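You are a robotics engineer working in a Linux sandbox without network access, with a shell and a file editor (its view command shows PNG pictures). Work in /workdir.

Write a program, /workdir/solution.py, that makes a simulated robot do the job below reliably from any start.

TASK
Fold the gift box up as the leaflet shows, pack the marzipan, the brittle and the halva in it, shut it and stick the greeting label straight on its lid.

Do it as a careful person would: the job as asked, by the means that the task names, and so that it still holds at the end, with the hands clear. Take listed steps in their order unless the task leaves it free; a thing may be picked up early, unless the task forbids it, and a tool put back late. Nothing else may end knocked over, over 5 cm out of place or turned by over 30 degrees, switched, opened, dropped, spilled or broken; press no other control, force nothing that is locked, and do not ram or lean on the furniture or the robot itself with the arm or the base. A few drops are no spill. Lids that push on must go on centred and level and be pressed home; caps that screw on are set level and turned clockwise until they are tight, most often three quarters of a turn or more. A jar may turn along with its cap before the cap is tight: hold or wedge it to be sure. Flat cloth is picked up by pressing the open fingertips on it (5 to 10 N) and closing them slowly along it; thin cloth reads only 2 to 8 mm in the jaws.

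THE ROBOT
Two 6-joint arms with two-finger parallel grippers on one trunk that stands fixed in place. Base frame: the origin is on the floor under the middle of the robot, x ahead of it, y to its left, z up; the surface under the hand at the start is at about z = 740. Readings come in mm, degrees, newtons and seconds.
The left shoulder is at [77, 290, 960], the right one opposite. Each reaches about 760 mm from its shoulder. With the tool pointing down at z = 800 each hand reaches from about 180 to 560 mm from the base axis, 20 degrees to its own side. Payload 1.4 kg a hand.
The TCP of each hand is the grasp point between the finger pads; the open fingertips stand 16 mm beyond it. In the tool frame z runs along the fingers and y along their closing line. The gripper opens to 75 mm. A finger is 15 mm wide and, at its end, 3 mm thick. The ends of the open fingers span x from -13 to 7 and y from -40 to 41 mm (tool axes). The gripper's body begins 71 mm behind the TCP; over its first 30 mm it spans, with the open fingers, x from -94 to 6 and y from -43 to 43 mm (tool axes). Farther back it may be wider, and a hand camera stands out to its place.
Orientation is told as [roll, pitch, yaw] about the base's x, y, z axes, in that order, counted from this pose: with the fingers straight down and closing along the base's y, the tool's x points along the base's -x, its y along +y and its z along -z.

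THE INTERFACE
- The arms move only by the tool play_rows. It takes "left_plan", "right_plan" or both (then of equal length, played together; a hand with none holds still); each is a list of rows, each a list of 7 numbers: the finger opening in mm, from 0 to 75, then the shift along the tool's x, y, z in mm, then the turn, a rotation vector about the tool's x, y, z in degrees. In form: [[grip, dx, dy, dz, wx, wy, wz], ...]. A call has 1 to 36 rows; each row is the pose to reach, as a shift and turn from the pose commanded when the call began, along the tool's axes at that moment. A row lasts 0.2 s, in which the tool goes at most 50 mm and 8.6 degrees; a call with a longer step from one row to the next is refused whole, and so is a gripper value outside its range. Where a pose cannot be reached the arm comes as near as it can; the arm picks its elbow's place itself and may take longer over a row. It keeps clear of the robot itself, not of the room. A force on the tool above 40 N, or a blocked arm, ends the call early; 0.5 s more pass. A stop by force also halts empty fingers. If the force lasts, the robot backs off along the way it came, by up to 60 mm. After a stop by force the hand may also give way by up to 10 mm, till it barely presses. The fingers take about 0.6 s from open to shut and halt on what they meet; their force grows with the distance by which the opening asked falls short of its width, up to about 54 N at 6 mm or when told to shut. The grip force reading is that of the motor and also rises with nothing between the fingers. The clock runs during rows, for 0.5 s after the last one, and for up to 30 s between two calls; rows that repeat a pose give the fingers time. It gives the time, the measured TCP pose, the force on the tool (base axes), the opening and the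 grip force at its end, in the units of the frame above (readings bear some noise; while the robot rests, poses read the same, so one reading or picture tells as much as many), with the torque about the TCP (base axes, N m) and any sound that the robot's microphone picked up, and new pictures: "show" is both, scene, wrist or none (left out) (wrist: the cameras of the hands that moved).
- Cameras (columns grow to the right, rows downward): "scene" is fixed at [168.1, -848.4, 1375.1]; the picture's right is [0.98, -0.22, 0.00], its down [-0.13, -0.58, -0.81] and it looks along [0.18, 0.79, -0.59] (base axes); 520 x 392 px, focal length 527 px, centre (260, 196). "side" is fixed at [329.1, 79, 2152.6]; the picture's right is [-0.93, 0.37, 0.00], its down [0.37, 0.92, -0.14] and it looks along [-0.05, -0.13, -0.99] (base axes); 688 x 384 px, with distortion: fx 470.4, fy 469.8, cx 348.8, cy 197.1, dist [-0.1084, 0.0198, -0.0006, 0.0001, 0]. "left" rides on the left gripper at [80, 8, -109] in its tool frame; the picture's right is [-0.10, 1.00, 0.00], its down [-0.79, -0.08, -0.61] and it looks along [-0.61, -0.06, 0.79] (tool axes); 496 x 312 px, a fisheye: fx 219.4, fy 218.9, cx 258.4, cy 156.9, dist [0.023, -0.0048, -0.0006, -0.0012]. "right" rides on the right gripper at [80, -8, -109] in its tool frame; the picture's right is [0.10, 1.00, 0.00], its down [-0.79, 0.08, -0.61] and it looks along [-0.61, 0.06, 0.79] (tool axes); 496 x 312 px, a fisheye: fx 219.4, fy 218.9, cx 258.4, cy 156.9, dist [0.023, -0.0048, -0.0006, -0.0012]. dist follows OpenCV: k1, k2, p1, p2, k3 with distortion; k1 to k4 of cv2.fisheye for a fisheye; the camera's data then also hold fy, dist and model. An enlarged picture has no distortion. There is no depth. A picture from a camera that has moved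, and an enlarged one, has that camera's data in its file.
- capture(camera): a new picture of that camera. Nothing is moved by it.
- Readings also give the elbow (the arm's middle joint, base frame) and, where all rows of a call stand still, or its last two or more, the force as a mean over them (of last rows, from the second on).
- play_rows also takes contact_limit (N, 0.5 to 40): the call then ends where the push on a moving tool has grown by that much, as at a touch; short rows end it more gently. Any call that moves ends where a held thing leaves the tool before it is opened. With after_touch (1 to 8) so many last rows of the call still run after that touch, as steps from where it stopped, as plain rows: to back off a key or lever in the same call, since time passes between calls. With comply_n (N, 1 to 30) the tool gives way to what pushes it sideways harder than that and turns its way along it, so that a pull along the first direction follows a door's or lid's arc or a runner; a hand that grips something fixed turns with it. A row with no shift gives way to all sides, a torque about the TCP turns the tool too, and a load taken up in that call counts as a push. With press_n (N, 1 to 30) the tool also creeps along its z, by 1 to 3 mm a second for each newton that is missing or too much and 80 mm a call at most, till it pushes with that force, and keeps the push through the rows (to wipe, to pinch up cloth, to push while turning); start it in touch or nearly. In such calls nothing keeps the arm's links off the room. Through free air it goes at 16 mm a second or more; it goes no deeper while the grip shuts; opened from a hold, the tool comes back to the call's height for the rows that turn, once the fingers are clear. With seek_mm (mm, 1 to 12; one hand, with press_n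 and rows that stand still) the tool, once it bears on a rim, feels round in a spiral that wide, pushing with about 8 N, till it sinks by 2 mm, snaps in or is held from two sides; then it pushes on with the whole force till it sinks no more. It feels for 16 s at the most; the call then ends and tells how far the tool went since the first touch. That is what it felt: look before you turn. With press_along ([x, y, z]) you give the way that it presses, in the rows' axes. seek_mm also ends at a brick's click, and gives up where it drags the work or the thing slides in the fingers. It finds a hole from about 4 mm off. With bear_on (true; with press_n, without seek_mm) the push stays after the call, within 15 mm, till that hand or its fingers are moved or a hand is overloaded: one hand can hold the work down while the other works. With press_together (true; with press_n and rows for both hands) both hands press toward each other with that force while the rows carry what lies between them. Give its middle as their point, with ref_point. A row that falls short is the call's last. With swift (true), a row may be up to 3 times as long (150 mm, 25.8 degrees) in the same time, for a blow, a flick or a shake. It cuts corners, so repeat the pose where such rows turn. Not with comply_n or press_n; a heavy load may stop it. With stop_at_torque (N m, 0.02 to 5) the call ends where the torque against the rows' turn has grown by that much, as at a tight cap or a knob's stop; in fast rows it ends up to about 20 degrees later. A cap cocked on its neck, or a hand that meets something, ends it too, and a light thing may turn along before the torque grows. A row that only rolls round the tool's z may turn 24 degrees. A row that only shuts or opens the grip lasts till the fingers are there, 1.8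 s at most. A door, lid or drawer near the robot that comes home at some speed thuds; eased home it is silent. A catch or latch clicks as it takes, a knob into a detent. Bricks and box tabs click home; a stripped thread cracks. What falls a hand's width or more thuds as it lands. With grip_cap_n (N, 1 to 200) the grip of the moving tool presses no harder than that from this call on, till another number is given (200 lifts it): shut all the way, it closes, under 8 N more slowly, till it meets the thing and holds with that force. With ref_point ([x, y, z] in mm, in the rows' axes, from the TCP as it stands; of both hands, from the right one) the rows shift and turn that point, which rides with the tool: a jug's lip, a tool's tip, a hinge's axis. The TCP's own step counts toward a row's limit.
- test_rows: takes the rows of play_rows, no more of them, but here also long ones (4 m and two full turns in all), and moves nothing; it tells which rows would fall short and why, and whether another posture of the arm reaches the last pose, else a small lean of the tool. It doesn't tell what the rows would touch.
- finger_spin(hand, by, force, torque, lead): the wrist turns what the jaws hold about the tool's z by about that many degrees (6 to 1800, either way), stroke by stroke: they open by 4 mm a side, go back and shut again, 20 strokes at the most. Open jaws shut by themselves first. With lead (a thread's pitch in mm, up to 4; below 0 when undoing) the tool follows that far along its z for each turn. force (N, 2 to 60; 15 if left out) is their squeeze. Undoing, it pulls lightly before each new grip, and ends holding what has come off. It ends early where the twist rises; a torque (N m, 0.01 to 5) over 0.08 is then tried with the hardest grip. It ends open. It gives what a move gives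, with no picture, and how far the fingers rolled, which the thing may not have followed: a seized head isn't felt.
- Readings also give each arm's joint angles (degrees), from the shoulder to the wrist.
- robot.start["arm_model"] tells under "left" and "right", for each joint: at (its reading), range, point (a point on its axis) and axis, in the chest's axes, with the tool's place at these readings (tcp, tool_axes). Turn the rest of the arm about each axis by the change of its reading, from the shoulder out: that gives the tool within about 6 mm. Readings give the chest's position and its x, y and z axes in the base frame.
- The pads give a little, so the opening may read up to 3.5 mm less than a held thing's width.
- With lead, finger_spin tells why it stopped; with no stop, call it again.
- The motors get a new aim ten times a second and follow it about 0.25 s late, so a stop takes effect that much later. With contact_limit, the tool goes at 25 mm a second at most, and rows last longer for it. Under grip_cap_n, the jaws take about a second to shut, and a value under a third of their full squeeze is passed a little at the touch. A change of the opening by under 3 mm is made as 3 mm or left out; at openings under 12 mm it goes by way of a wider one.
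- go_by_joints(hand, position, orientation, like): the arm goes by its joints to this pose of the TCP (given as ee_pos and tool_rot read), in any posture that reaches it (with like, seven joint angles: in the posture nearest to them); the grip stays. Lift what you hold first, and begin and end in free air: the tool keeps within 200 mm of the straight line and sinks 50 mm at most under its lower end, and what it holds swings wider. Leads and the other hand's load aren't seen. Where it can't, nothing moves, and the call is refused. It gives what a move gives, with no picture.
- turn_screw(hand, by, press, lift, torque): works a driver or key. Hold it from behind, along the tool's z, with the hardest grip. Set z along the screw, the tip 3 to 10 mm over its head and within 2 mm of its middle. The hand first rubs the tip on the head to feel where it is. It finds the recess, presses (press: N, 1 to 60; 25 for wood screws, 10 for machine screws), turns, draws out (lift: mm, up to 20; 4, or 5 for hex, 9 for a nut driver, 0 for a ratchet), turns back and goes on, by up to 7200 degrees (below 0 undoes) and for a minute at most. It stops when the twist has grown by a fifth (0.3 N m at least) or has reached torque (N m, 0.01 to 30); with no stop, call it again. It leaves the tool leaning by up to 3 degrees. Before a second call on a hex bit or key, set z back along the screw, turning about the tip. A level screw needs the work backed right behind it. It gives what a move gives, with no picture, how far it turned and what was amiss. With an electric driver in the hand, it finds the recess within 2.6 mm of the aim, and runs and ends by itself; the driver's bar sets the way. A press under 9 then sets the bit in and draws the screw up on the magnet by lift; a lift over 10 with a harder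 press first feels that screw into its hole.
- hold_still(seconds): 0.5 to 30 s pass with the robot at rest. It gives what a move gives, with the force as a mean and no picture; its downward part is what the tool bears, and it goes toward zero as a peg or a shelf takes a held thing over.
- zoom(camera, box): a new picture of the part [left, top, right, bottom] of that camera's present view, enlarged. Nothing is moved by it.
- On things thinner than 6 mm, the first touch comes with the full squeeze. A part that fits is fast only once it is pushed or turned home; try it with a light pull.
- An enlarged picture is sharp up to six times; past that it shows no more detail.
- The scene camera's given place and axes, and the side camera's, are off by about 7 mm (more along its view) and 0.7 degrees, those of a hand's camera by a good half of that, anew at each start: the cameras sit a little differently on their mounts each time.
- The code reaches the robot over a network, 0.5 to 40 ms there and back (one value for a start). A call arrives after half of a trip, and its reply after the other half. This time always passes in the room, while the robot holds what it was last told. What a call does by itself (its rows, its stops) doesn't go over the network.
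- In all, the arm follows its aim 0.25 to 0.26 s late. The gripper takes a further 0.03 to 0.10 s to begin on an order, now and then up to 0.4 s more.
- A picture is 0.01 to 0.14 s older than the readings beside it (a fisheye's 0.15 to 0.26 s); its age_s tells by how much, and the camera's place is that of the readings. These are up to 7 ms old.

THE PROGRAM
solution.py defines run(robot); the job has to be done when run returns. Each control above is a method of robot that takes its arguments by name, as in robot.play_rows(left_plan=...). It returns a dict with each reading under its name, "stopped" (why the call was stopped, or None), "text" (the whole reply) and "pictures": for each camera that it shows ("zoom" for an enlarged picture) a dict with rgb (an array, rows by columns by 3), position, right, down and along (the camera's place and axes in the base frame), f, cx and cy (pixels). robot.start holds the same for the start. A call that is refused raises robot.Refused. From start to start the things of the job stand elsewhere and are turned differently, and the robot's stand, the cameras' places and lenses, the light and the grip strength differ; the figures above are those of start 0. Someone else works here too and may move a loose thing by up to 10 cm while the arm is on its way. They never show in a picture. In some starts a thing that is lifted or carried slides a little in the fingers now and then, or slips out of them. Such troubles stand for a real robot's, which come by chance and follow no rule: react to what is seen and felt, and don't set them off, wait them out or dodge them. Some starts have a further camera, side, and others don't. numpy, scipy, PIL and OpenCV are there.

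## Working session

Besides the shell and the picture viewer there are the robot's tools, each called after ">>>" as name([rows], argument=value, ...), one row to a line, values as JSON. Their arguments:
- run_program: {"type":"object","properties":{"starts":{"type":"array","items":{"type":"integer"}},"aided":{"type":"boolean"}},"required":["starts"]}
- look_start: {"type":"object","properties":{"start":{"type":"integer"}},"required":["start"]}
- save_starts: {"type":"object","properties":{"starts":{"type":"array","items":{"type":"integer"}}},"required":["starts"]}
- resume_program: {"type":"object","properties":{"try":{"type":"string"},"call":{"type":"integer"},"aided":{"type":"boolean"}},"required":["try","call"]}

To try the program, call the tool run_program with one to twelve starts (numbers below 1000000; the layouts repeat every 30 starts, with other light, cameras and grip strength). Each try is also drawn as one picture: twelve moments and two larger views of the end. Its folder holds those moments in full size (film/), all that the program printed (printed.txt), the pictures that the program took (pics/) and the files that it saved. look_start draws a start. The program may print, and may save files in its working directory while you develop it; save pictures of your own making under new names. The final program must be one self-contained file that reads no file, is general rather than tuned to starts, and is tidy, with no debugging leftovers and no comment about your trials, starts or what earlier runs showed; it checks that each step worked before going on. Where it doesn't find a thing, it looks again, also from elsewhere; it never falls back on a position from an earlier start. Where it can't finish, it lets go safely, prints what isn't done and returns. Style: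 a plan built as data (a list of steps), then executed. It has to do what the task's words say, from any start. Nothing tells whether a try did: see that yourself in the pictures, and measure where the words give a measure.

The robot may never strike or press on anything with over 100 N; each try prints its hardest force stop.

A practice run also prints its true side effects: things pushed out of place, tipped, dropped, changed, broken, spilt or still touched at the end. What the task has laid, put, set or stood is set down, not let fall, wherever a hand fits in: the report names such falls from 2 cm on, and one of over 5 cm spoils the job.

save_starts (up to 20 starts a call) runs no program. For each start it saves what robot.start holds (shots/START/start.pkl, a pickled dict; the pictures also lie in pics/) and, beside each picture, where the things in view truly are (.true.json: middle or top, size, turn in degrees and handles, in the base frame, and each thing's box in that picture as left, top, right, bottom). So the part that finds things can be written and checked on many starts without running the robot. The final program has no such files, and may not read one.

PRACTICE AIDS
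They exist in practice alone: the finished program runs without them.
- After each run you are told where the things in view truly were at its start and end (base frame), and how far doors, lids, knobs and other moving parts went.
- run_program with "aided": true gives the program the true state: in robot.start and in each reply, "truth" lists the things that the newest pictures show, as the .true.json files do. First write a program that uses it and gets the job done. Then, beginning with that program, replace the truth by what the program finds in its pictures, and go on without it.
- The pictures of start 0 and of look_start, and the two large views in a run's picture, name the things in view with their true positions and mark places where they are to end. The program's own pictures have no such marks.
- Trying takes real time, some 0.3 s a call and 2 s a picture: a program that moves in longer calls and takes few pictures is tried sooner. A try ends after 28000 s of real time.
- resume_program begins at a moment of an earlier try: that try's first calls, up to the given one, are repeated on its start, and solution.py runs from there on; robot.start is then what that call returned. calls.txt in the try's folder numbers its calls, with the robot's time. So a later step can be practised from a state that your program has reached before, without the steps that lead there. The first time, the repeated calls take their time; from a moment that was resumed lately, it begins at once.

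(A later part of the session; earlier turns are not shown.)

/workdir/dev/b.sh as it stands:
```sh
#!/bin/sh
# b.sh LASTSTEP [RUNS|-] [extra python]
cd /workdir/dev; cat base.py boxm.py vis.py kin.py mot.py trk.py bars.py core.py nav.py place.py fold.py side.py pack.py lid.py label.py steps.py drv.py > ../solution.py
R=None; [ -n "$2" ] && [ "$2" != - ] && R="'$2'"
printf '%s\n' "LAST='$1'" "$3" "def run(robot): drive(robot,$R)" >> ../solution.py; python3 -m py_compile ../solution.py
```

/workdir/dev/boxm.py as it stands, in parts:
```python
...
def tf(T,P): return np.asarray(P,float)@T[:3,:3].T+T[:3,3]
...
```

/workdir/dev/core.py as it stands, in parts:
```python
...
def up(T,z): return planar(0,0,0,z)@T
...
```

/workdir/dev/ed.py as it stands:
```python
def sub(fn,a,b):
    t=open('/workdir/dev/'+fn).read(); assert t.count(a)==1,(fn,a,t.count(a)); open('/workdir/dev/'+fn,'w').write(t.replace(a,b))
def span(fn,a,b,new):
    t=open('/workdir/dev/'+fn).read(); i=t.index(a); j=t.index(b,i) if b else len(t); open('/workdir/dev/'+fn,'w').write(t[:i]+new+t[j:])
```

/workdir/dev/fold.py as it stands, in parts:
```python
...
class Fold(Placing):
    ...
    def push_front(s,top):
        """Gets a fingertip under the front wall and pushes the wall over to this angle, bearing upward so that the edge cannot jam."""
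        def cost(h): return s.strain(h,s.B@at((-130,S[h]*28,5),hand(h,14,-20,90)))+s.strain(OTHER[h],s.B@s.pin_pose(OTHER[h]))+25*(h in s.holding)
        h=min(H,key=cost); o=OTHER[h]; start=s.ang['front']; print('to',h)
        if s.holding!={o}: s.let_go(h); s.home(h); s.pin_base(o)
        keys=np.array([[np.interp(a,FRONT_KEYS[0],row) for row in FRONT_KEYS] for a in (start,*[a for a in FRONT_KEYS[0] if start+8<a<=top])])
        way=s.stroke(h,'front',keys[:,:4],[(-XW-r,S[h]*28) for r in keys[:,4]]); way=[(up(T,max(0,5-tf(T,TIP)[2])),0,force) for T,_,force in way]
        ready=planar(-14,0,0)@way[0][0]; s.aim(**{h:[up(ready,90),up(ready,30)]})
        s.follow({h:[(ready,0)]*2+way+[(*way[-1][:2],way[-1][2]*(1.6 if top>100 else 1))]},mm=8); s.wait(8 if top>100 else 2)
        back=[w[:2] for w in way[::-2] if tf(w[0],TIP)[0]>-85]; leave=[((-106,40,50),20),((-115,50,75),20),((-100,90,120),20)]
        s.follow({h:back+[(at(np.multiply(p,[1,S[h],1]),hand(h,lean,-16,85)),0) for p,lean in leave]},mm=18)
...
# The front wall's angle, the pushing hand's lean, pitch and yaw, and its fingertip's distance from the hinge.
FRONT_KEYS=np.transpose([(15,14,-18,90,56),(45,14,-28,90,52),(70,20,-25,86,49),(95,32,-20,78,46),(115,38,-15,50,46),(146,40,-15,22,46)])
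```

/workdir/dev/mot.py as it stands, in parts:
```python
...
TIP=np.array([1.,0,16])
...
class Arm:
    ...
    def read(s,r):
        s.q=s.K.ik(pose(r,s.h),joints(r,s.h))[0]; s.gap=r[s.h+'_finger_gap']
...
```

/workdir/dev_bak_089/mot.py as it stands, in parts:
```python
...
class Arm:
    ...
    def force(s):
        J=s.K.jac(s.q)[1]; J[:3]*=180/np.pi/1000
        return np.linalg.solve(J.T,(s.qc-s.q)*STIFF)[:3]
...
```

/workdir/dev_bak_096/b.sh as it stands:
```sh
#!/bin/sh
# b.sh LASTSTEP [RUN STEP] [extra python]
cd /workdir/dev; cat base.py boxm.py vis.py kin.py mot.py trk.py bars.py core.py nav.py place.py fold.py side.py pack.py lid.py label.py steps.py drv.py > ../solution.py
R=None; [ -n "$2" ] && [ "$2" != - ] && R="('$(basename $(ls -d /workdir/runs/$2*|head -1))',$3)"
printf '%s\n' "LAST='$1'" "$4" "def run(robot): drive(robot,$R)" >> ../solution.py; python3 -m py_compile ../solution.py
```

```bash
cd /workdir; cat dev/mot.py dev/steps.py dev/drv.py
```

```text
H=('left','right')
DEAD=np.array([.34,1.2,.93,.74,.72,.62])
LASH=np.array([.18,.08,.05,.08,.08,.16])
STIFF=np.radians([75,70,70,10,10,10.])
FLEX=np.array([0,.02,.01,.6,.38,.3])
GIVE=.45
TIP=np.array([1.,0,16])
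def grav(K,q):
    T,p,a=K.chain(q)
    tau=np.zeros(6)
    for c,m,l in (((p[1]+p[2])/2,1.5,2),((p[2]+p[3])/2,1.,3),(p[4],.8,5),(tf(T,[-40,0,-110]),1.,6)):
        tau[:l]+=np.sum(a[:l]*np.cross((c-p[:l])/1000,[0,0,-9.8*m]),1)
    return tau
# The hand as balls (tool frame: middle and radius), for keeping it clear of the robot's crossbeam and shoulders.
BALLS=np.array([(x,side*y,z,r) for x,y,z,r in ((88,6,-122,30),(-6,45,-52,37),(-78,34,-59,46),(2,39,3,25),(-47,0,-189,54)) for side in (1,-1)])
def body_room(T):
    x,y,z=tf(T,BALLS[:,:3]).T; y=np.abs(y)
    def beyond(*d): return np.linalg.norm(np.maximum(d,0),axis=0)+np.minimum(np.max(d,0),0)
    return (np.minimum(beyond(x-149,np.abs(z-827)-24,y-418),beyond(np.hypot(x-36,y-290)-57,z-990))-BALLS[:,3]).min()
def shun_body(T,room=6):
    """The pose tilted about the fingertips, by 20 degrees at most, till it is clear of the robot."""
    for _ in range(20):
        if body_room(T)>room: break
        slope=np.array([body_room(at(tf(T,TIP),rv(e)@T[:3,:3]))-body_room(T) for e in np.eye(3)])
        T=at(tf(T,TIP),rv(slope/(np.linalg.norm(slope)+1e-6))@T[:3,:3])
    return T
class Arm:
    def __init__(s,h,r,model):
        s.h=h; s.K=Kin(model); s.off=np.zeros(6); s.mount=np.zeros(6); s.dead=DEAD.copy()
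        s.q=joints(r,h); s.read(r); s.qc=s.q.copy(); s.cmd=s.K.fk(s.q); s.grip=min(75,r[h+'_finger_gap']); s.load=np.zeros(6); s.goal=s.pose(); s.F=np.zeros(3); s.lost=False
    def read(s,r):
        s.q=s.K.ik(pose(r,s.h),joints(r,s.h))[0]; s.gap=r[s.h+'_finger_gap']
    def lag(s): return np.clip((s.qc-s.load-s.q)/(.7*s.dead),-1,1)
    def bend(s,q,lag): return s.off+FLEX*grav(s.K,q)-LASH*lag
    def pose(s): return s.K.fk(s.q+s.bend(s.q,s.lag()))
    def camera(s,p): return s.pose()@inv(s.K.fk(s.q))@camT(p)@delta(s.mount)
    def rows(s,way):
        warned=0; out=[]; q=s.q.copy(); lag=s.lag()
        for T,g,F in way:
            qt,err=s.K.ik(T,q+s.off,spare=3.5)
            if err>3 and not warned: warned=1; print('unreachable',s.h,T[:3,3],R2rpy(T[:3,:3]),qt,err)
            if err>12: raise Trouble('the %s hand cannot reach its work'%s.h)
            qn=qt-s.bend(qt,0)
            lag=np.clip(lag+(qn+LASH*lag-q)/.15,-1,1)
            q=qn+LASH*lag
            _,p,a=s.K.chain(q)
            load=np.sum(a*np.cross((tf(T,TIP)-p)/1000,F),1)/STIFF
            qc=np.clip(q+lag*s.dead+load,s.K.rng[:,0]+.3,s.K.rng[:,1]-.3)
            out.append((shun_body(s.K.fk(qc)),g,qc,load))
        return out
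def apart(A,B):
    """The distance and the angle between two poses."""
    return np.array([np.linalg.norm(A[:3,3]-B[:3,3]),np.linalg.norm(logR(A[:3,:3].T@B[:3,:3]))])
def as_row(start,T,grip):
    D=inv(start)@T
    return [float(x) for x in (np.clip(grip,0,75),*D[:3,3],*logR(D[:3,:3]))]
SHORTFALL=' hand out of reach, approached as far as the arm can'
class Bot:
    """Moves the arms along ways of (pose, opening, force), and keeps track of what they were last told."""
    def __init__(s,robot):
        s.robot=robot; s.r=robot.start; s.heard=[]; s.carrying={}
        s.arm={h:Arm(h,s.r,s.r['arm_model'][h]) for h in H}
    def take(s,r):
        s.r=r; s.heard+=re.findall(r'\w+',str(r.get('heard','')))
        for a in s.arm.values(): a.read(r)
        return r
    def resync(s,h):
        """After a stop the commanded pose is known only roughly. This sets it anew; the hand must be in free air."""
        a=s.arm[h]; pose={'position':a.cmd[:3,3].tolist(),'orientation':R2rpy(a.cmd[:3,:3]).tolist()}
        s.take(s.robot.go_by_joints(hand=h,like=s.r[h+'_joint angles'],**pose)); a.lost=False
    def play(s,ways,patience=5,**kw):
        n=max(len(v) for v in ways.values()); ways={h:v+[v[-1]]*(n-len(v)) for h,v in ways.items()}
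        rows={h:s.arm[h].rows(v) for h,v in ways.items()}; fine={h:[(s.arm[h].cmd,)] for h in ways}; source=[0]
        for i in range(n):
            m=int(np.ceil(max(1e-3,*(max(apart(fine[h][-1][0],rows[h][i][0])/[49,8.4]) for h in ways)))); source+=[i]*m
            for h in ways: fine[h]+=[(interp(fine[h][-1][0],rows[h][i][0],(k+1)/m),)+rows[h][i][1:] for k in range(m)]
        for k in range(1,len(source),36):
            r=s.take(s.robot.play_rows(**{h+'_plan':[as_row(s.arm[h].cmd,T,g) for T,g,_,_ in v[k:k+36]] for h,v in fine.items()},**kw))
            hitch=r['stopped'] or ' '.join(r.get(h+SHORTFALL,'') for h in ways).strip()
            ended=re.search(r'row (\d+)',hitch); row=min(len(source)-1,k+(int(ended[1])-1 if ended else 35))
            for h,v in fine.items():
                a=s.arm[h]; a.cmd,a.grip,a.qc,a.load=v[row]; a.goal=ways[h][source[row]][0]
                short=re.search(r'short by (\S+) mm and (\S+) deg',r.get(h+SHORTFALL,''))
                if short:
                    part=np.array(short.groups(),float)@[1,3]/(apart(a.cmd,v[row-1][0])@[1,3]+.1)
                    a.cmd=interp(a.cmd,v[row-1][0],min(1,part)); a.lost=True
            if not hitch: continue
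            print('   HITCH',hitch[:110],*[ints(s.arm[h].goal[:3,3]) for h in ways])
            if r['stopped']:
                kept={h:[(a.goal,a.grip,a.F)] for h,a in s.arm.items()}
                s.halted()
                if patience and 'left the tool' in hitch and not s.carrying:
                    return s.play({**kept,**{h:v[source[row]:] for h,v in ways.items()}},patience-1,**kw)
            elif patience:
                rest=[i for i in range(source[row],n) if any(apart(v[i][0],v[source[row]][0])@[1,3]>4 or v[i][1]!=s.arm[h].grip for h,v in ways.items())]
                return s.play({h:v[rest[0]:] for h,v in ways.items()},patience-1,**kw) if rest else r
            for a in s.arm.values(): a.goal=a.pose(); a.F=np.zeros(3); a.lost=True
            raise Trouble(hitch)
        return s.r
    def move(s,mm=20,deg=5,hold=0,kw={},**tg):
        """each target: pose or (pose, grip[, force])"""
        legs={}
        for h,Ts in tg.items():
            if not isinstance(Ts,list): Ts=[Ts]
            a=s.arm[h]; A=a.goal; g0=a.grip; F0=a.F; v=[]
            for T in Ts:
                T=T if isinstance(T,tuple) else (T,)
                B=T[0]; g1=T[1] if len(T)>1 and T[1] is not None else g0; F1=np.array(T[2],float) if len(T)>2 else np.zeros(3)
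                n=int(max(1,np.ceil(np.linalg.norm(A[:3,3]-B[:3,3])/mm),np.ceil(np.linalg.norm(logR(A[:3,:3].T@B[:3,:3]))/deg),np.ceil(np.linalg.norm(F1-F0)/3)))
                v+=[(interp(A,B,t),g0+(g1-g0)*t,F0+(F1-F0)*t) for t in np.arange(1,n+1)/n]
                A,g0,F0=B,g1,F1
            legs[h]=v+[v[-1]]*hold; a.F=F0
        return s.play(legs,**kw)
    def press(s,h,force):
        """Lets a hand that bears on something creep down till it presses with this force."""
        a=s.arm[h]; before=s.r[h+'_wrist_force'][2]; a.lost=True
        r=s.take(s.robot.play_rows(**{h+'_plan':[as_row(a.cmd,a.cmd,a.grip)]*12},press_n=force,press_along=(-a.cmd[2,:3]).tolist()))
        a.cmd=T_(np.eye(3),[0,0,(before-r[h+'_wrist_force'][2])/GIVE])@a.cmd
        if r['stopped']: s.halted()
    def halted(s):
        for a in s.arm.values(): a.qc=a.q.copy(); a.cmd=a.K.fk(a.q); a.load=np.zeros(6)
    def err(s,h):
        a=s.arm[h]; return tf(a.pose(),TIP)-tf(a.goal,TIP)
def at(p,R,pt=TIP): return T_(R,np.asarray(p,float)-R@np.asarray(pt,float))
from collections import Counter, namedtuple
# A stage: what it does, how to tell that it is done, the hinges that it works (with their ranges), and its steps.
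Stage=namedtuple('Stage','name done hinges steps')
def folded(hinge,least,*sides):
    """A test that a hinge is bent far enough, or is kept so by one of these locked sides."""
    return lambda job:job.ang[hinge]>least or not job.locked.isdisjoint(sides)
def build_plan():
    plan=[Stage('find the blank',lambda job:job.calibrated,{},[('find_blank',),('calibrate',)]),
          Stage('find the sweets and the label',lambda job:job.label is not None,{},[('find_things',)]),
          Stage('fold the back wall up',folded('back',60,*H),dict(back=(0,100),earBL=(0,60),earBR=(0,60)),[('drag_blank',),('prise_back_ears',),('raise_back',),('crease_back',)]),
          Stage('fold the front wall up',folded('front',60,*H),dict(front=(0,100),earFL=(0,50),earFR=(0,50)),[('lift_front',),('raise_front',),('flatten_front_ears',),('crease_front',)])]
    for h in ('right','left'):
        for wall,word in (('F','front'),('B','back')):
            ear='ear'+wall+LR[h]; plan.append(Stage(f'fold the {h} {word} ear in',folded(ear,62,h),{ear:(0,100)},[('crease_ear',h,wall)]))
    for h,before,steady in (('right',[],('hold_back_wall','left')),('left',[('hold_side_wall','right')],('hold_side_wall','right'))):
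        outer='outer'+LR[h]
        plan.append(Stage(f'lift the {h} side flap',folded(outer,33,h),{outer:(0,90)},[('slide_box',h,372,420),*before,('lift_side',h)]))
        plan.append(Stage(f'roll the {h} side over the ears',lambda job,h=h:h in job.locked,{outer:(0,90)},[steady,('roll_side',h),('lock_side',h)]))
    for name in SWEETS:
        first=[('slide_box','lid',372,385)]*(name==SWEETS[0])
        plan.append(Stage(f'pack the {name}',lambda job,name=name:name in job.packed,{},[*first,('park','right'),('pick',name),('pack',name)]))
    for h in ('right','left'):
        wing='wing'+LR[h]; plan.append(Stage(f'fold the {h} wing of the lid in',folded(wing,62),{wing:(0,110)},[('hold_tuck',OTHER[h]),('crease_wing',h)]))
    return plan+[Stage('fold the tuck flap',folded('tuck',45),dict(tuck=(0,100)),[('pin_box','left'),('fold_tuck','right')]),
                 Stage('shut the lid',folded('lid',84),dict(lid=(-10,92)),[('shut_lid','right')]),
                 Stage('stick the label on the lid',lambda job:job.labelled,{},[('take_label',),('stick_label',),('smooth_label',)])]
TRIES=3
class Job(Label):
    def withdraw(s):
        """Lets go of the card and draws both hands back the way that their fingers came."""
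        s.holding=set(); queue=sorted(H,key=lambda h:-s.arm[h].goal[2,3])
        for h in queue:
            a=s.arm[h]; clear=up(back_off(a.goal,60),10)
            try:
                if h in s.bot.carrying: s.move(**{h:up(a.goal,max(0,850-tf(a.goal,TIP)[2]))})
                elif tf(a.goal,TIP)[2]<900:
                    gap=max(a.grip,min(OPEN,a.gap+20)*(a.gap>1)); s.move(kw=dict(grip_cap_n=200),**{h:[(a.goal,gap)]*3+[back_off(a.goal,15),clear,planar(0,S[h]*25,0,45)@clear]})
            except Trouble:
                if len(queue)<5: queue.append(h)
    def perform(s,name,*args): getattr(s,name)(*args)
    def attempt(s,stage,steps):
        try:
            for step in steps: s.perform(*step)
        except (Trouble,s.robot.Refused) as trouble:
            print(f'{stage.name}: {trouble}'); s.perform('recover',stage.hinges)
    def recover(s,hinges):
        """Clears the hands and finds out afresh, from one viewpoint after another, how the box lies."""
        for rise in (0,60,-30):
            try:
                s.check_load(); s.withdraw()
                for h in H if s.calibrated else ():
                    s.travel(h,up(s.home_pose(h),rise),None if h in s.bot.carrying else OPEN)
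                    if s.arm[h].lost: s.bot.resync(h)
                if s.calibrated: s.look(*H,scan=hinges)
                break
            except (Trouble,s.robot.Refused) as trouble: print(f'looking again: {trouble}')
        s.locked|={h for h in H if s.ang['outer'+LR[h]]>82 and s.ang['top'+LR[h]]+s.ang['inner'+LR[h]]>165}
    def work(s,plan):
        tries=Counter()
        while (stage:=next((stage for stage in plan if not stage.done(s)),None)):
            tries[stage.name]+=1; s.expect(tries[stage.name]<=TRIES,'it has been tried %d times'%TRIES)
            s.attempt(stage,stage.steps)
_print=print; _log=[]
def print(*a,**k):
    if LOUD: _print(*a,**k)
    with open('log.txt','a') as f: _print(*a,**k,file=f)
LOUD=0
def ints(v): return ','.join(f'{x:.0f}' for x in v)
SHORT={'front wall':'front','back wall':'back','lid':'lid','tuck flap':'tuck'}
for s_,n_ in (('left','L'),('right','R')):
    SHORT.update({s_+' outer wall':'outer'+n_,s_+' wall top':'top'+n_,s_+' inner wall':'inner'+n_,s_+' front ear':'earF'+n_,s_+' back ear':'earB'+n_,s_+' lid wing':'wing'+n_})
class Rec:
    def __init__(s,robot,n):
        s._r=robot; s.start=robot.start; s.Refused=robot.Refused; s.n=n; s.things={}; s.fresh={}; s.eat(robot.start)
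    def eat(s,r):
        for t in r.get('truth',[]):
            s.things[t['name']]=t
            if 'now' in t and t['name'][9:] in SHORT: s.fresh[SHORT[t['name'][9:]]]=t['now']
    def __getattr__(s,n):
        def f(**k):
            if n=='play_rows': s.fresh={}
            r=getattr(s._r,n)(**k); s.n+=1; s.eat(r)
            if 'heard' in r: print('   HEARD',s.n,r['heard'])
            return r
        return f
class Dev(Job):
    def check_things(s):
        T=s.robot.things
        for n,P in {**s.sweets,'greeting label':s.label}.items():
            if n in T: print('   ',n[:4],ints([*(P[:2,3]-T[n]['centre'][:2]),(yaw_of(P)-T[n]['yaw']+45)%90-45]),end='')
        print()
    def rel(s,name,turn=0):
        t=s.robot.things.get(name)
        if not t: return ''
        D=inv(s.true_B())@planar(*t['centre'][:2],t['yaw']+turn,t['centre'][2]); return ints([*D[:3,3],yaw_of(D),t['tilt']])
    def label_truth(s): return s.rel('greeting label',90)
    def lies(s,name): s.view('left'); print('   lies',s.rel(name),round(s.packed[name]))
    def view(s,camera):
        v=super().view(camera); s.views.append((s.step,camera,v.p,v.C,{h:(a.pose(),a.gap) for h,a in s.arm.items()},dict(s.robot.things))); return v
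    def true_B(s):
        t=s.robot.things.get('gift box')
        if not t: return s.B
        lid=s.robot.things.get('gift box lid')
        if s.ang['lid']>84 and lid and lid['now']>84: return planar(*lid['centre'][:2],np.degrees(np.arctan2(lid['axis'][0],-lid['axis'][1])),CARD_Z)@planar(-LID_MIDDLE,0,0)
        return planar(*t['centre'][:2],t['yaw']+90,CARD_Z)
    def seen(s,hs,f):
        r=s.robot; D=inv(s.true_B())@f.B if r.things else np.eye(4); bad=[f'{n}={f.ang[n]:.0f}({a:.0f})' for n,a in r.fresh.items() if abs(a-f.ang[n])>(25 if n[:3] in ('top','inn') else 7)]
        if bad or not f.sound() or f.share<.66 or np.linalg.norm(D[:2,3])>20 or VERBOSE:
            print(f'  look#{len(s.log)}',''.join(h[0] for h in hs),f.count,f'{f.share:.2f} d{ints([*D[:2,3],yaw_of(D)])}',*bad,*[ints(e[:3]) for e in f.errors if VERBOSE])
        s.log.append(dict(step=s.step,views=[(v.p,v.C,v.pivot,v.error) for v in f.views],hs=hs,hands={h:(a.pose(),a.gap) for h,a in s.arm.items()},B0=s.B,ang0=dict(s.ang),B=f.B,ang=dict(f.ang),shifts=f.shifts,true=dict(r.fresh),trueB=s.true_B() if r.things else None))
    def peek(s,name='',cam='scene',size=210,at=(10,0,60)):
        p=s.cams.get(cam) or s.robot.capture(camera=cam)['pictures'][cam]; s.cams[cam]=p
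        if cam in H: p=s.robot.capture(camera=cam)['pictures'][cam]; s.cams.pop(cam)
        m=tf(s.B,at) if cam not in H else tf(pose(s.bot.r,cam),TIP); u=project(p,m); w=size*p['f']/np.linalg.norm(m-p['position']); hh,ww=p['rgb'].shape[:2]
        r=s.robot.zoom(camera=cam,box=[int(v) for v in (max(0,u[0]-w),max(0,u[1]-w*.7),min(ww,u[0]+w),min(hh,u[1]+w*.7))])
        s.peeks.append((f'{s.step} {name}',r['pictures']['zoom']['rgb']))
    def state(s,names=None): return ' '.join(f'{n}={a:.0f}' for n,a in s.ang.items() if abs(a)>9 and n not in s.robot.fresh and names is None).upper()+' '+ ' '.join(f'{n}={a:.0f}' for n,a in sorted(s.robot.fresh.items()) if (abs(a)>4 if names is None else n in names))
    def follow(s,ways,**k):
        n=max(map(len,ways.values()))
        if not TRACE or n<=TRACE[0] or not s.step.startswith(TSTEP): return super().follow(ways,**k)
        for i in range(0,n,TRACE[0]):
            r=super().follow({h:w[i:i+TRACE[0]] or w[-1:] for h,w in ways.items()},**k); [s.robot.capture(camera=c) for c in list(s.cams)+list(ways)]
            print('   ',i,ints([*s.true_B()[:2,3],yaw_of(s.true_B()),s.robot.things['gift box']['tilt']]),s.state(TRACE[1:]).split('  ')[-1],*[f'{ints(tf(inv(s.frame[h])@s.arm[h].pose(),TIP))} e{ints(s.frame[h][:3,:3].T@s.bot.err(h))}' for h in ways],*[f'F{ints(s.bot.r[h+"_wrist_force"])}' for h in H],*[f'dq{(s.arm[h].qc-s.arm[h].q).round(1)}' for h in ways if DQ])
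            if TPEEK: s.peek(str(i),**TPEEK)
        return r
    def wait(s,seconds):
        super().wait(seconds)
        if PEEK and seconds>=PEEK: s.peek('wait',**WPEEK); [s.robot.capture(camera=c) for c in WCAM]; [s.robot.capture(camera=c) for c in s.cams]; print('   held',ints([*s.true_B()[:2,3],yaw_of(s.true_B())]) if s.robot.things else '',s.state(WATCH),*[f'e{ints(s.bot.err(h))}' for h in H])
    def attempt(s,stage,steps):
        s.stage=stage.name; s.index=len(stage.steps)-len(steps); super().attempt(stage,steps)
    def perform(s,name,*args):
        s.count+=1; s.index+=1; s.step=f'{s.count}{name}'
        if name=='recover':
            s.troubles.append(f'{s.last}@{s.robot.n}'); s.index=99; s.peek('trouble'); [s.view(h) for h in H]
            if len(s.troubles)>MAXT: raise Finished
        s.last=s.step; super().perform(name,*args); t=s.robot.things.get('gift box')
        print(s.count,name,*[a for a in args if isinstance(a,str)],'@',s.robot.n,ints([*t['centre'][:2],t['yaw']+90,t['tilt']]) if t else '',s.state())
        d={k:v for k,v in s.__dict__.items() if k not in ('robot','bot','arm','log','peeks','views')}
        pickle.dump({**d,'n':s.robot.n,'things':s.robot.things,'carrying':s.bot.carrying,'heard':s.bot.heard,'arm':{h:a.__dict__|{'K':a.K.__dict__} for h,a in s.arm.items()}},open(f'state{s.count}.pkl','wb'))
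        if ' '.join([name,*map(str,args)]).startswith(LAST): raise Finished
class Finished(Exception): pass
def drive(robot,resume=None):
    """resume: (run, number of the last step done)"""
    if resume:
        import glob
        def off(f):
            a=pickle.load(open(f,'rb'))['arm']; return sum(np.abs(a[h]['q']-joints(robot.start,h)).sum() for h in H)
        f=min((f for r in resume.split(',') for f in glob.glob(f'/workdir/runs/{r}*/state*.pkl')),key=lambda f:(round(off(f),1),-int(f.split('state')[-1][:-4])))
        if off(f)>2: _print('NO STATE',f,off(f)); return
        d=pickle.load(open(f,'rb')); s=Dev.__new__(Dev); s.robot=Rec(robot,d.pop('n')); s.robot.things=d.pop('things')
        s.bot=Bot.__new__(Bot); s.bot.robot=s.robot; s.bot.r=robot.start; s.bot.heard=d.pop('heard'); s.bot.carrying=d.pop('carrying') or {}; s.arm=s.bot.arm={}
        for h,v in d.pop('arm').items():
            a=s.arm[h]=Arm.__new__(Arm); a.__dict__.update(v); a.K=Kin.__new__(Kin); a.K.__dict__.update(v['K'])
        s.__dict__.update(d); s.ang.update(FIX); s.__dict__.update(SET)
    else: s=Dev(Rec(robot,0)); s.cams={c:p for c,p in robot.start['pictures'].items() if c not in H}; s.count=-1
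    open('log.txt','w').close(); s.log=[]; s.peeks=[]; s.views=[]; s.troubles=[]; trail=[]; play=s.bot.play; plan=build_plan()
    def logged(ways,*a,**k):
        trail.extend((s.step,h,s.B,w[0],w[1],dict(s.ang),s.frame[h],s.robot.n,[(ways[g][min(i,len(ways[g])-1)][:2] if g in ways else (a.goal,a.grip)) for g,a in s.arm.items() if g!=h][0]) for h,v in ways.items() for i,w in enumerate(v)); return play(ways,*a,**k)
    s.bot.play=logged
    try:
        if resume:
            stage=next(t for t in plan if t.name==s.stage); s.attempt(stage,stage.steps[s.index:])
        s.work(plan); _print('DONE',s.robot.n,'label',s.label_truth(),*[s.rel(n) for n in SWEETS],s.troubles)
    except Finished: _print('END',s.step,s.robot.n,s.troubles)
    except (Trouble,robot.Refused) as e: print('GIVEUP',s.step,e); _print('GIVEUP',s.step,s.robot.n,e,s.troubles); s.peek('trouble'); [s.view(h) for h in H]
    finally: pickle.dump((s.log,s.peeks),open('log.pkl','wb')); pickle.dump(s.views,open('views.pkl','wb')); pickle.dump(trail,open('trail.pkl','wb'))
DQ=0; WATCH=None; WPEEK={}; WCAM=(); VERBOSE=0; PEEK=3; FIX={}; SET={}; TRACE=None; TPEEK=None; TSTEP=""; MAXT=3
def trace_moves(cams=('scene',),**pk):
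    def move(s,**k):
        r=s.bot.move(**k); [s.robot.capture(camera=c) for c in cams]; B=s.true_B()
        print('   mv',s.robot.n,ints([*B[:2,3],yaw_of(B)]),s.label_truth(),*[f'{h[0]}:{ints(tf(inv(s.frame[h])@s.arm[h].pose(),TIP))} e{ints(s.bot.err(h))}' for h in H if h in k],s.state(WATCH or ()).split('  ')[-1])
        if pk: s.peek(**pk)
        return r
    Dev.move=move
```

```bash
cd /workdir; cat dev/nav.py dev/place.py dev/side.py; cat dev/base.py dev/boxm.py
```

```text
@lru_cache
def hand_cloud(gap):
    pairs=[(part[:,None]+part[None]).reshape(-1,3)/2 for part in hand_parts(gap)]
    wrist=[(-44+60*c,60*si,z) for si,c in zip(*sincos(np.arange(0,360,45))) for z in (-165,-220)]
    return np.unique(np.vstack(pairs+[wrist,np.linspace((0,0,-125),(70,0,-122),4)]).round(),axis=0)
def slab(T,length,width): return tf(T,[(x,y,0) for x in np.linspace(-length/2,length/2,int(length/18)+2) for y in np.linspace(-width/2,width/2,int(width/18)+2)])
class Travel(Core):
    def obstacles(s):
        """Points on top of everything that stands on the table."""
        F=stack(s.B,s.ang); P=[carry(F,RIM[::5],RIM_PANEL[::5]),carry(F,INNER,INNER_PANEL)]
        P+=[slab(up(T,SIZE[n][2]),*SIZE[n][:2]) for n,T in s.sweets.items()]
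        return np.vstack(P+[slab(s.label@planar(40,0,0),120,118),slab(s.label,85,60)])
    def room(s,poses,gap,load=()):
        """The least clearance of the hand, and of what it carries, in these poses."""
        tops=s.obstacles(); cloud=np.vstack([hand_cloud(gap),*load]); least=[]
        for T in poses:
            P=tf(T,cloud); P=P[P[:,2]<tops[:,2].max()+40]; near=tops[np.linalg.norm(tops[:,:2]-T[:2,3],axis=1)<300]
            d=P[:,None]-near; d[...,2]=np.maximum(d[...,2],0)
            least.append(min(np.sqrt((d*d).sum(2).min(initial=1600)),(P[:,2]-TABLE+15).min(initial=40)))
        return np.array(least)
    def posture(s,h,T):
        a=s.arm[h]; bearing=np.degrees(np.arctan2(S[h]*T[1,3]-300,T[0,3]-60))
        return min((a.K.ik(T,[15-bearing,45,75,50,90,roll],50,3.5) for roll in (-50,50)),key=lambda t:t[1])
    def strain(s,h,*poses):
        """A cost for poses that lie beyond the arm's reach, or close to the robot's body or the label feeder."""
        costs=[]
        for T in poses:
            q,miss=s.posture(h,T); P=tf(inv(s.label@planar(40,0,0))@T,hand_cloud(0)); feeder=np.c_[np.abs(P[:,:2])-60,P[:,2]].max(1).min()
            costs.append(25*miss+2*max(0,18-body_room(T))+4*max(0,q[2]-145)+5*max(0,10-feeder))
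        return max(costs)
    def in_reach(s,h,T):
        return h+' hand would fall short' not in s.robot.test_rows(**{h+'_plan':[as_row(s.arm[h].cmd,T,0)]})
    def travel(s,h,goal,grip=None,load=(),mm=35):
        """Goes to a pose by the lowest way that is clear of the things on the table, turning the joints evenly."""
        a=s.arm[h]; grip=a.grip if grip is None else grip; ways=[]
        def raised(T,z): return up(T,max(0,z-tf(T,TIP)[2]))
        for z in (0,830,880,930,1010):
            for beside in ([],[s.B@at([-50,S[h]*240,95],hand(h,0,-20))]):
                stops=[a.goal]+[raised(T,z) for T in [a.goal]+beside+[goal]]+[goal]; qs=[s.posture(h,T)[0] for T in stops]
                way=[a.K.fk(q) for p,n in zip(qs,qs[1:]) for q in np.linspace(p,n,int(np.abs(n-p).max()/5)+2)[1:] if np.abs(n-p).max()>.1]
                room=s.room([a.goal]+way+[goal],max(grip,a.gap),load); ends=np.minimum(np.linalg.norm([T[:3,3]-a.goal[:3,3] for T in [a.goal]+way+[goal]],axis=1)/4+room[0],
                     np.linalg.norm([T[:3,3]-goal[:3,3] for T in [a.goal]+way+[goal]],axis=1)/4+room[-1])
                ways.append(((room-np.minimum(22,.7*ends)).min(),way))
                if ways[-1][0]>=0: break
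            if ways[-1][0]>=0: break
        margin,way=max(ways,key=lambda w:w[0])
        if margin<0: print('   tight way',h,round(margin))
        s.move(mm=mm,deg=8,hold=2,**{h:[(T,grip) for T in way[:-1]+[goal]]})
LOOKOUTS=dict(left=[(400,310,910),(400,430,900),(400,200,900),(530,330,890),(290,330,900)],right=[(430,-400,960),(430,-300,960),(430,-480,960),(500,-400,930),(350,-400,960)])
class Finding(Travel):
    def hunt(s,*names):
        """Looks over the table from one place after another till it has seen these things. Returns their poses."""
        found={n:(None,0) for n in names}; sought={h:[n for n in names if (n=='label')==(h=='right')] for h in H}
        for k in range(5):
            hs=[h for h in H if any(found[n][1]<.65 for n in sought[h])]; goals={h:at(LOOKOUTS[h][k],hand(h,0,-15,70)) for h in hs}
            if s.label is None and hs:
                s.move(mm=35,deg=7,hold=2,**{h:[(up(s.arm[h].goal,max(0,930-s.arm[h].goal[2,3])),OPEN),(goals[h],OPEN)] for h in hs})
            for h in hs:
                if s.label is not None: s.travel(h,goals[h],OPEN)
                v=s.view(h)
                for n in sought[h]:
                    found[n]=max(found[n],find_label(v) if n=='label' else find_block(v,n,BOARD_Z-2,(150,800),(-150,560)),key=lambda f:f[1])
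            if hs: print('   found',*[f'{n}={score:.2f}' for n,(_,score) in found.items()])
        for n,(_,score) in found.items(): s.expect(score>.4,'the %s is not to be found'%n)
        return {n:T for n,(T,_) in found.items()}
    def find_things(s):
        s.sweets=s.hunt(*SIZE); s.label=s.sweets.pop('label')
        places=np.array([T[:2,3] for T in s.sweets.values()]); row=np.linalg.svd(places-places.mean(0))[2][0]
        s.board=planar(*places.mean(0),np.degrees(np.arctan2(row[1],row[0])),BOARD_Z); s.check_things()
def rectangle(T,length,width): return tf(T,[(x,y,0) for x in np.linspace(-length/2,length/2,13) for y in np.linspace(-width/2,width/2,13) if length/2 in(x,-x) or width/2 in(y,-y)])
# The room that the work takes beside the box, clear of each neighbour: from x, to x, out to y (box frame).
FLAT=[(-124,124,153),(-63,63,232),(124,240,142),(240,302,84)]
ROOM=dict(
    flat=dict(feeder=FLAT+[(-20,170,235)],board=FLAT),
    lid=dict(feeder=[(-130,130,150)],board=[(-63,63,100)],sweets=[(-63,63,150)]),
    walls=dict(feeder=[(-63,63,232),(-130,170,235)],board=[(-63,63,232)]),
    right=dict(feeder=[(-16,88,278)],board=[(-63,63,232)]),
    left=dict(feeder=[(-150,150,170)],board=[(-63,63,232),(-16,10,246)],sweets=[(-40,45,262)]))
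class Placing(Finding):
    def clearance(s,places,room):
        near=dict(feeder=np.vstack([rectangle(s.label,85,60),rectangle(s.label@planar(40,0,0),120,118)]),board=rectangle(s.board,250,130),
                  sweets=np.vstack([rectangle(T,*SIZE[n][:2]) for n,T in s.sweets.items()]))
        least=np.full(len(places),99.); si,co=sincos(places[:,2:])
        for name,spans in room.items():
            dx,dy=near[name][:,0]-places[:,:1],near[name][:,1]-places[:,1:2]; x,y=co*dx+si*dy,np.abs(co*dy-si*dx)
            for x0,x1,out in spans:
                a,b=np.maximum(x0-x,x-x1),y-out; least=np.minimum(least,np.where((a>0)&(b>0),np.hypot(a,b),np.maximum(a,b)).min(1))
        return least
    def best_place(s,work,low,high):
        """Where to put the box, with x between low and high, so that the work has room; None if it has that already."""
        now=np.array([*s.B[:2,3],yaw_of(s.B)]); low=max(low,s.least_x); high=max(low,high)
        places=np.array([now]+[(x,y,a) for x in np.arange(low,high+1,10) for y in range(-140,101,10) for a in range(-20,21,5)])
        x,y,a=places.T; aside=np.abs(a-5)*2.5+np.abs(y+20)*.6 if work=='lid' else np.abs(a)*.6+np.abs(y)*.1
        cost=3*np.maximum(0,28-s.clearance(places,ROOM[work]))+3*np.maximum(0,4-s.clearance((places+now)/2,dict(board=ROOM[work]['board'])))
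        cost+=aside+(x-low)*.2+np.abs(x-np.clip(x,low-8,high+8))*5+np.maximum(0,364+1.3*np.abs(a)-x)*1.2
        cost[0]-=14; best=np.argmin(cost)
        return planar(*places[best],CARD_Z) if best else None
    def slide_box(s,work,low,high):
        """Takes the box by its front wall and slides it to where the next work has room."""
        place=s.best_place(work,low,high)
        if place is None: return
        print('   to',ints([*place[:2,3],yaw_of(place)]))
        h='right' if place[1,3]+s.B[1,3]<0 else 'left'
        for g in H: s.let_go(g)
        s.survey(); s.park(OTHER[h]); wall=88
        def grip(depth): return frames({'front':wall})['front']@at([-XL+depth,S[h]*42,0],Ry(-90)@hand(h,15,0,90))
        s.aim(30,**{h:[grip(-70),grip(-20)]}); s.follow({h:[(grip(24),30),(grip(24),0)]},hold=2,kw=dict(grip_cap_n=25)); s.gripping('the front wall',h)
        s.shift_box(place)
        s.follow({h:[(grip(24),0)]},mm=12,deg=3,hold=2); s.follow({h:[(grip(24),30)]*3+[(grip(-60),30)]},mm=20,kw=dict(grip_cap_n=200)); s.survey()
ROOT=(YTOP+YIN)/2
def on_flap(h,outer,fold,r=42,off=0):
    """Distance from the middle and height of a spot on the outside of a side flap's inner wall, r from its crease."""
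    p=tf(frames(side_angles('outer'+LR[h],outer,fold))['inner'+LR[h]],[0,S[h]*(YIN+r),-HALF_T-off])
    return abs(p[1]),p[2]
class Sides(Fold):
    def lift_side(s,h):
        """Prises up a side flap's edge, then takes hold of it and raises the flap, while the other hand pins the base."""
        def pad(u,z,f=0,fz=0,lean=14,pitch=0,gap=40): return at([-8,S[h]*u,z],hand(h,lean,pitch),[1,S[h]*gap/2,15]),gap,[0,-S[h]*f,-fz]
        def grip(outer,gap=0,f=0): return pad(YW+68*sincos(outer)[1]+2+gap/4,68*sincos(outer)[0]+32,f,0,0,-25,gap)
        if h in s.holding: s.let_go(h); s.home(h)
        if OTHER[h] not in s.holding: s.hold(OTHER[h],(-7,-S[h]*42,HALF_T),Rz(-S[h]*12)@hand(OTHER[h],26,0,90),16,56)
        _,out,high=np.abs(tf(frames(s.ang)['inner'+LR[h]],[0,S[h]*YEDGE,0]))
        if high>42:
            start=s.ang['outer'+LR[h]]; out=max(out,YW+68*sincos(start)[1])+14
            s.aim(50,**{h:[pad(out,z,0,0,0,-25,50)[0] for z in (170,high+25)]}); s.follow({h:[pad(out,68*sincos(start)[0]+30,0,0,0,-25,50),grip(start,30)]})
        else:
            start=0; s.aim(40,**{h:[pad(240,110)[0],pad(240,30)[0]]})
            s.follow({h:[pad(240,12),pad(240,-1.5),pad(240,-1.5,0,4)]},hold=1); floor=max(-3,tf(inv(s.frame[h])@s.arm[h].pose(),[1,S[h]*20,15])[2])
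            s.expect(floor<8,'the finger does not get down beside the flap')
            way=[pad(ROOT+r,floor+z,f,fz,np.interp(a,(8,30,45,68),(14,28,28,14))) for a,r,z,f,fz in prising(63.7,0,7,68)]
            s.follow({h:way+[pad(ROOT+18,44,1,0,10,-12),pad(ROOT+6,42,1,0,6,-24),pad(ROOT-8,40,1,0,0,-25,30)]},mm=6); s.wait(2)
        s.follow({h:[grip(start,14),grip(start)]},hold=2,kw=dict(grip_cap_n=20)); s.gripping('the side flap',h)
        s.follow({h:[grip(a,0,a/40) for a in np.linspace(start,90,7)[1:]]}); s.wait(3); rose=np.linalg.norm(s.bot.err(h))<20
        s.follow({h:[grip(70),grip(52),grip(52,36),grip(52,36),(up(grip(52,36)[0],55),36),pad(205,135,0,0,10,-25,20)]},mm=18,kw=dict(grip_cap_n=200))
        s.expect(rose,'the side flap did not rise'); s.ang.update(side_angles('outer'+LR[h],42,15)); s.bot.heard.clear()
    def hold_side_wall(s,h):
        """Takes the box by a finished side wall and holds it down on the table."""
        if h in s.holding: return
        T=at([-12,S[h]*95,30],hand(h,0,-27)); s.aim(40,**{h:[up(T,110),up(T,60)]})
        s.follow({h:[(T,40),(T,0)]},hold=2,kw=dict(grip_cap_n=30)); s.gripping('the side wall',h)
        s.follow({h:[(T,0,[0,0,-13])]},hold=1); s.holding.add(h)
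    def hold_back_wall(s,h):
        """Takes this side's back ear and sets it down on the base, so that the back wall stands upright."""
        def grip(wall): return frames({'back':wall})['back']@inv(frames({'back':90})['back'])@at([20,S[h]*97,20],hand(h,0,-36))
        s.let_go(h); first=grip(s.ang['back']); s.aim(40,**{h:[back_off(first,110),back_off(first,65)]})
        s.follow({h:[(first,40),(first,0)]},hold=2,kw=dict(grip_cap_n=25)); s.gripping('the ear',h)
        s.follow({h:[(grip(80),0),(grip(90),0),(grip(90),0,[0,0,-7])]},hold=1); s.holding.add(h); s.ang['back']=90
    def jaws(s,h,upper,lower,force=(0,0),x=-4):
        """A waypoint with the two fingertips at these places (distance from the middle, height), pushing inward and down."""
        out,rise=lower[0]-upper[0],upper[1]-lower[1]; gap=np.hypot(out,rise)
        return at([x,S[h]*upper[0],upper[1]],hand(h,np.degrees(np.arctan2(rise,out)),-27),[1,-S[h]*gap/2,15]),gap,[0,-S[h]*force[0],-force[1]]
    def roll_side(s,h):
        """Stands a side's outer wall up with the lower finger, and folds the inner wall over the ears with the upper."""
        def cradle(outer,fold,height,off=0):
            upper=on_flap(h,outer,fold,42,off); return s.jaws(h,upper,(max(YW+4,upper[0]+40),height))
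        way=[s.jaws(h,*k) for k in (((208,130),(222,127)),((208,70),(222,67)),((180,72),(200,62)),((150,78),(184,52)))]
        way+=[cradle(*k) for k in ((56,28,50),(72,28,46),(86,28,43))]
        way+=[s.jaws(h,*k) for k in (((68,80),(101,38),(0,1)),((64,64),(100,30),(0,2)),((59,46),(101,22),(0,2)),((58,30),(101,17),(0,2)),((66,17),(101,14),(0,2)),((76,13),(101,13),(0,3)))]
        T=at([-4,S[h]*95,13],hand(h,0,-27))
        s.follow({h:way},mm=7); s.follow({h:[(T,16,[0,0,-3]),(T,0,[0,0,-3])]},hold=6); s.wait(2); print('   gap',s.arm[h].gap)
        if not 6<s.arm[h].gap<13: raise Trouble('the side wall is not folded over the ears')
        s.ang.update({'outer'+LR[h]:90,'top'+LR[h]:67,'inner'+LR[h]:113,'earF'+LR[h]:90,'earB'+LR[h]:90})
    def lock_side(s,h):
        """Turns the hand so that one finger keeps the inner wall over its slots while the other presses on its top, till the tabs click."""
        def straddle(turn,gap,z,out=0,down=0):
            lean,pitch,x=(np.interp(turn,(0,15,55,83),k) for k in ((0,0,-2,-3),(-32,-40,-40,-30),(-14,-16,-18,-12)))
            return at([x,S[h]*90.8,z],hand(h,lean,pitch,turn),[6,-S[h]*gap/2,15]),gap,[0,S[h]*out,-down]
        o=OTHER[h]; low=s.arm[h].goal; high=s.frame[h]@at([-9,S[h]*95.3,42],hand(h,0,-32))
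        s.move(mm=8,hold=3,**{h:[(low,14),(low,14),(high,14),(high,0)]}); s.move(**{h:(high,0,[0,0,-4])}); s.holding.add(h); s.let_go(o)
        s.hold(o,(-30,S[o]*96,65.5) if o in s.locked else (-10,S[o]*135,HALF_T),hand(o,30,-20),16)
        s.frame[h]=s.frame[h]@planar(0,tf(inv(s.frame[h])@s.arm[h].pose(),TIP)[1]-S[h]*95.3,0); s.holding={o}
        s.follow({h:[straddle(0,11,42),straddle(0,11,42),straddle(0,30,42,2),straddle(15,50,42,3)]+[straddle(a,66,42,3) for a in (35,55,70,83)]+[straddle(83,66,34,3)]},hold=1)
        s.follow({h:[straddle(83,66,33,3,9)]},hold=3)
        for force in (15,19,23,27,30):
            if s.bot.heard.count('click')<2: s.bot.press(h,force); print('   press',force,ints(s.bot.r[h+'_wrist_force']),ints(s.frame[h][:3,:3].T@s.bot.err(h)))
        s.wait(.5); s.expect('click' in s.bot.heard,'the tabs did not click'); T=planar(0,-S[h]*8,0)@straddle(83,66,40)[0]
        s.locked.add(h); s.ang.update({'top'+LR[h]:85,'inner'+LR[h]:95,'front':88,'back':88})
        s.follow({h:[straddle(83,66,35),(T,66),(up(back_off(T,50),50),66)]},mm=15); s.let_go(o); s.survey()
import numpy as np, cv2, re, time, pickle, json
from functools import lru_cache, partial
from itertools import product
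from scipy.spatial.transform import Rotation as Rot
R0=np.diag([-1.,1.,-1.])
def rpy2R(r): return Rot.from_euler('xyz',r,degrees=True).as_matrix()@R0
def R2rpy(R): return Rot.from_matrix(R@R0.T).as_euler('xyz',degrees=True)
def rv(v): return Rot.from_rotvec(np.asarray(v,float),degrees=True).as_matrix()
def logR(R): return Rot.from_matrix(R).as_rotvec(degrees=True)
def T_(R,p):
    T=np.eye(4); T[:3,:3]=R; T[:3,3]=p; return T
def inv(T): return T_(T[:3,:3].T,-T[:3,:3].T@T[:3,3])
def Rx(a): return rv([a,0,0])
def Ry(a): return rv([0,a,0])
def Rz(a): return rv([0,0,a])
def interp(A,B,s):
    return T_(A[:3,:3]@rv(s*logR(A[:3,:3].T@B[:3,:3])),A[:3,3]*(1-s)+B[:3,3]*s)
def pose(r,h): return T_(rpy2R(r[h+'_tool_rot']),r[h+'_ee_pos'])
def camT(p): return T_(np.stack([p['right'],p['down'],p['along']],1),p['position'])
def project(p,P,T=None):
    if T is None: T=camT(p)
    Q=(np.asarray(P,float)-T[:3,3])@T[:3,:3]
    f=p['f']; fy=p.get('fy',f)
    if p.get('model')=='fisheye':
        r=np.hypot(Q[...,0],Q[...,1])+1e-9; th=np.arctan2(r,Q[...,2]); k=p['dist']
        d=th*(1+k[0]*th**2+k[1]*th**4+k[2]*th**6+k[3]*th**8)/r
        x,y=Q[...,0]*d,Q[...,1]*d
    else:
        x,y=Q[...,0]/Q[...,2],Q[...,1]/Q[...,2]
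        if 'dist' in p:
            k=p['dist']; r2=x*x+y*y; d=1+k[0]*r2+k[1]*r2**2+k[4]*r2**3
            x,y=x*d+2*k[2]*x*y+k[3]*(r2+2*x*x),y*d+k[2]*(r2+2*y*y)+2*k[3]*x*y
    return np.stack([f*x+p['cx'],fy*y+p['cy']],-1)
def loadpic(fn):
    p=json.load(open(fn.replace('.png','.json')))
    p={k:(np.array(v) if isinstance(v,list) else v) for k,v in p.items()}
    p['rgb']=cv2.imread(fn)[:,:,::-1].copy(); return p
np.set_printoptions(precision=1,suppress=True,linewidth=200)
# ---- the blank, flat, in the box frame: x to the lid, y to the left, z up from the card's middle plane
HALF_T=1.4
XW,XL,XT=61.6,124.6,244.3
YW,YTOP,YIN,YEDGE,YEAR,YWING=98.35,161.3,168.0,228.3,95.0,87.1
def mir(pts,sx=1,sy=1):
    p=np.array(pts,float)*[sx,sy]
    return p if sx*sy>0 else p[::-1]
def sym(pts):
    p=np.array(pts,float); return np.vstack([p,(p*[1,-1])[::-1]])
EAR=[(64.5,95),(121.7,95),(119.4,127),(105.8,151.8),(68.5,151.8),(64.5,148)]
WING=[(126.5,87.1),(237.2,87.1),(218.3,140.6),(178.3,140.6),(161.3,131.4),(146.3,119.7),(138.3,111.8),(132,103),(128,95)]
PANELS={}
def add(name,parent,piv,axis,poly):
    poly=np.array(poly,float)
    if np.sum(poly[:,0]*np.roll(poly[:,1],-1)-poly[:,1]*np.roll(poly[:,0],-1))<0: poly=poly[::-1]
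    PANELS[name]=dict(parent=parent,piv=np.r_[piv,0.],axis=np.r_[axis,0.],poly=poly)
add('base',None,(0,0),(1,0),sym([(-XW,YW),(XW,YW)]))
add('front','base',(-XW,0),(0,1),sym([(-XW,YEAR),(-124,YEAR),(-124,10),(-117,7),(-114,2)]))
add('back','base',(XW,0),(0,-1),sym([(XW,YEAR),(XL,YEAR)]))
add('lid','back',(XL,0),(0,-1),sym([(XL,YWING),(XT,YWING)]))
add('tuck','lid',(XT,0),(0,-1),sym([(XT,82.5),(283,82.3),(291.5,78.6),(297.2,71.4),(300.6,62)]))
for s,n in ((1,'L'),(-1,'R')):
    add('outer'+n,'base',(0,s*YW),(s,0),mir([(-62.5,YW),(62.5,YW),(62.5,YTOP),(-62.5,YTOP)],1,s))
    add('top'+n,'outer'+n,(0,s*YTOP),(s,0),mir([(-58,YTOP),(58,YTOP),(58,YIN),(-58,YIN)],1,s))
    add('inner'+n,'top'+n,(0,s*YIN),(s,0),mir([(-58,YIN),(58,YIN),(55.3,228.3),(-55.3,228.3)],1,s))
    add('earF'+n,'front',(0,s*YEAR),(s,0),mir(EAR,-1,s))
    add('earB'+n,'back',(0,s*YEAR),(s,0),mir(EAR,1,s))
    add('wing'+n,'lid',(0,s*YWING),(s,0),mir(WING,1,s))
def frames(ang):
    F={}
    for n,p in PANELS.items():
        if p['parent'] is None: F[n]=np.eye(4); continue
        R=rv(p['axis']*ang.get(n,0.))
        F[n]=F[p['parent']]@T_(R,p['piv']-R@p['piv'])
    return F
def tf(T,P): return np.asarray(P,float)@T[:3,:3].T+T[:3,3]
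def flat_outline(step=4.):
    pts,nrm=[],[]
    polys=[p['poly'].astype(np.float32) for p in PANELS.values()]
    for poly in polys:
        for a,b in zip(poly,np.roll(poly,-1,0)):
            L=np.linalg.norm(b-a)
            if L<6: continue
            d=(b-a)/L; n=np.array([d[1],-d[0]])
            for s in np.linspace(2.5,L-2.5,max(1,int(L/step))):
                q=a+d*s
                if abs(q[1])>227 and 19<abs(q[0])<45: continue
                if all(cv2.pointPolygonTest(o,tuple(float(v) for v in q+n*k),False)<0 for o in polys for k in (1,7)):
                    pts.append(q); nrm.append(n)
    z=np.zeros((len(pts),1))
    return np.hstack([pts,z]),np.hstack([nrm,z])
def sample(img,u):
    u=(u-.5).astype(np.float32)
    return cv2.remap(img,u[...,0],u[...,1],cv2.INTER_LINEAR,borderMode=cv2.BORDER_CONSTANT,borderValue=np.nan)
def delta(x): return T_(rv(x[3:6]),x[:3])
def draw_box(img,p,B,ang,C=None,scale=1,col=(255,0,255)):
    F=frames(ang)
    for n,q in PANELS.items():
        poly=q['poly']; pts=np.vstack([np.linspace(a,b,6) for a,b in zip(poly,np.roll(poly,-1,0))])
        u=project(p,tf(B@F[n],np.c_[pts,np.full(len(pts),HALF_T)]),C)*scale-.5
        cv2.polylines(img,[(u*16).astype(np.int32)],True,col,1,cv2.LINE_AA,4)
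    return img
```

```bash
cd /workdir; python3 - <<'E'
exec(open('/workdir/dev/ed.py').read())
sub('fold.py',"[(15,14,-18,90,56),(45,14,-28,90,52),(70,20,-25,86,49),(95,32,-20,78,46),(115,38,-15,50,46),(146,40,-15,22,46)]","[(15,14,-22,90,53),(45,14,-28,90,55),(65,16,-27,90,56),(95,32,-20,78,47),(115,38,-15,50,46),(146,40,-15,22,46)]")
sub('fold.py',"way=[(up(T,max(0,5-tf(T,TIP)[2])),0,force) for T,_,force in way]","way=[(up(T,max(0,5-tf(T,TIP)[2])),0,force+[0,0,1.5*(force[2]>0)]) for T,_,force in way]")
E
dev/b.sh crease_front 132 'MAXT=0; TSTEP=("7","9"); TRACE=(3,"front","earFL","earFR")'; cat dev/lg.sh; ls runs | tail -5
```

```text
#!/bin/sh
# lg.sh RUN START [from step]
awk -v f="${3:-0}" 'BEGIN{p=(f==0)} /^[0-9]+ [a-z_]+ /{if($1>=f-1)p=1} p' /workdir/runs/$1_start$2/log.txt | sed -E 's/ [A-Z]{3,6}=-?[0-9]+//g; s/ [a-zA-Z]+=(8[6-9]|9[0-3])\b//g' | cut -c1-${C:-190}
dry5_
dry6_
dry7_
dry8_
dry9_
```

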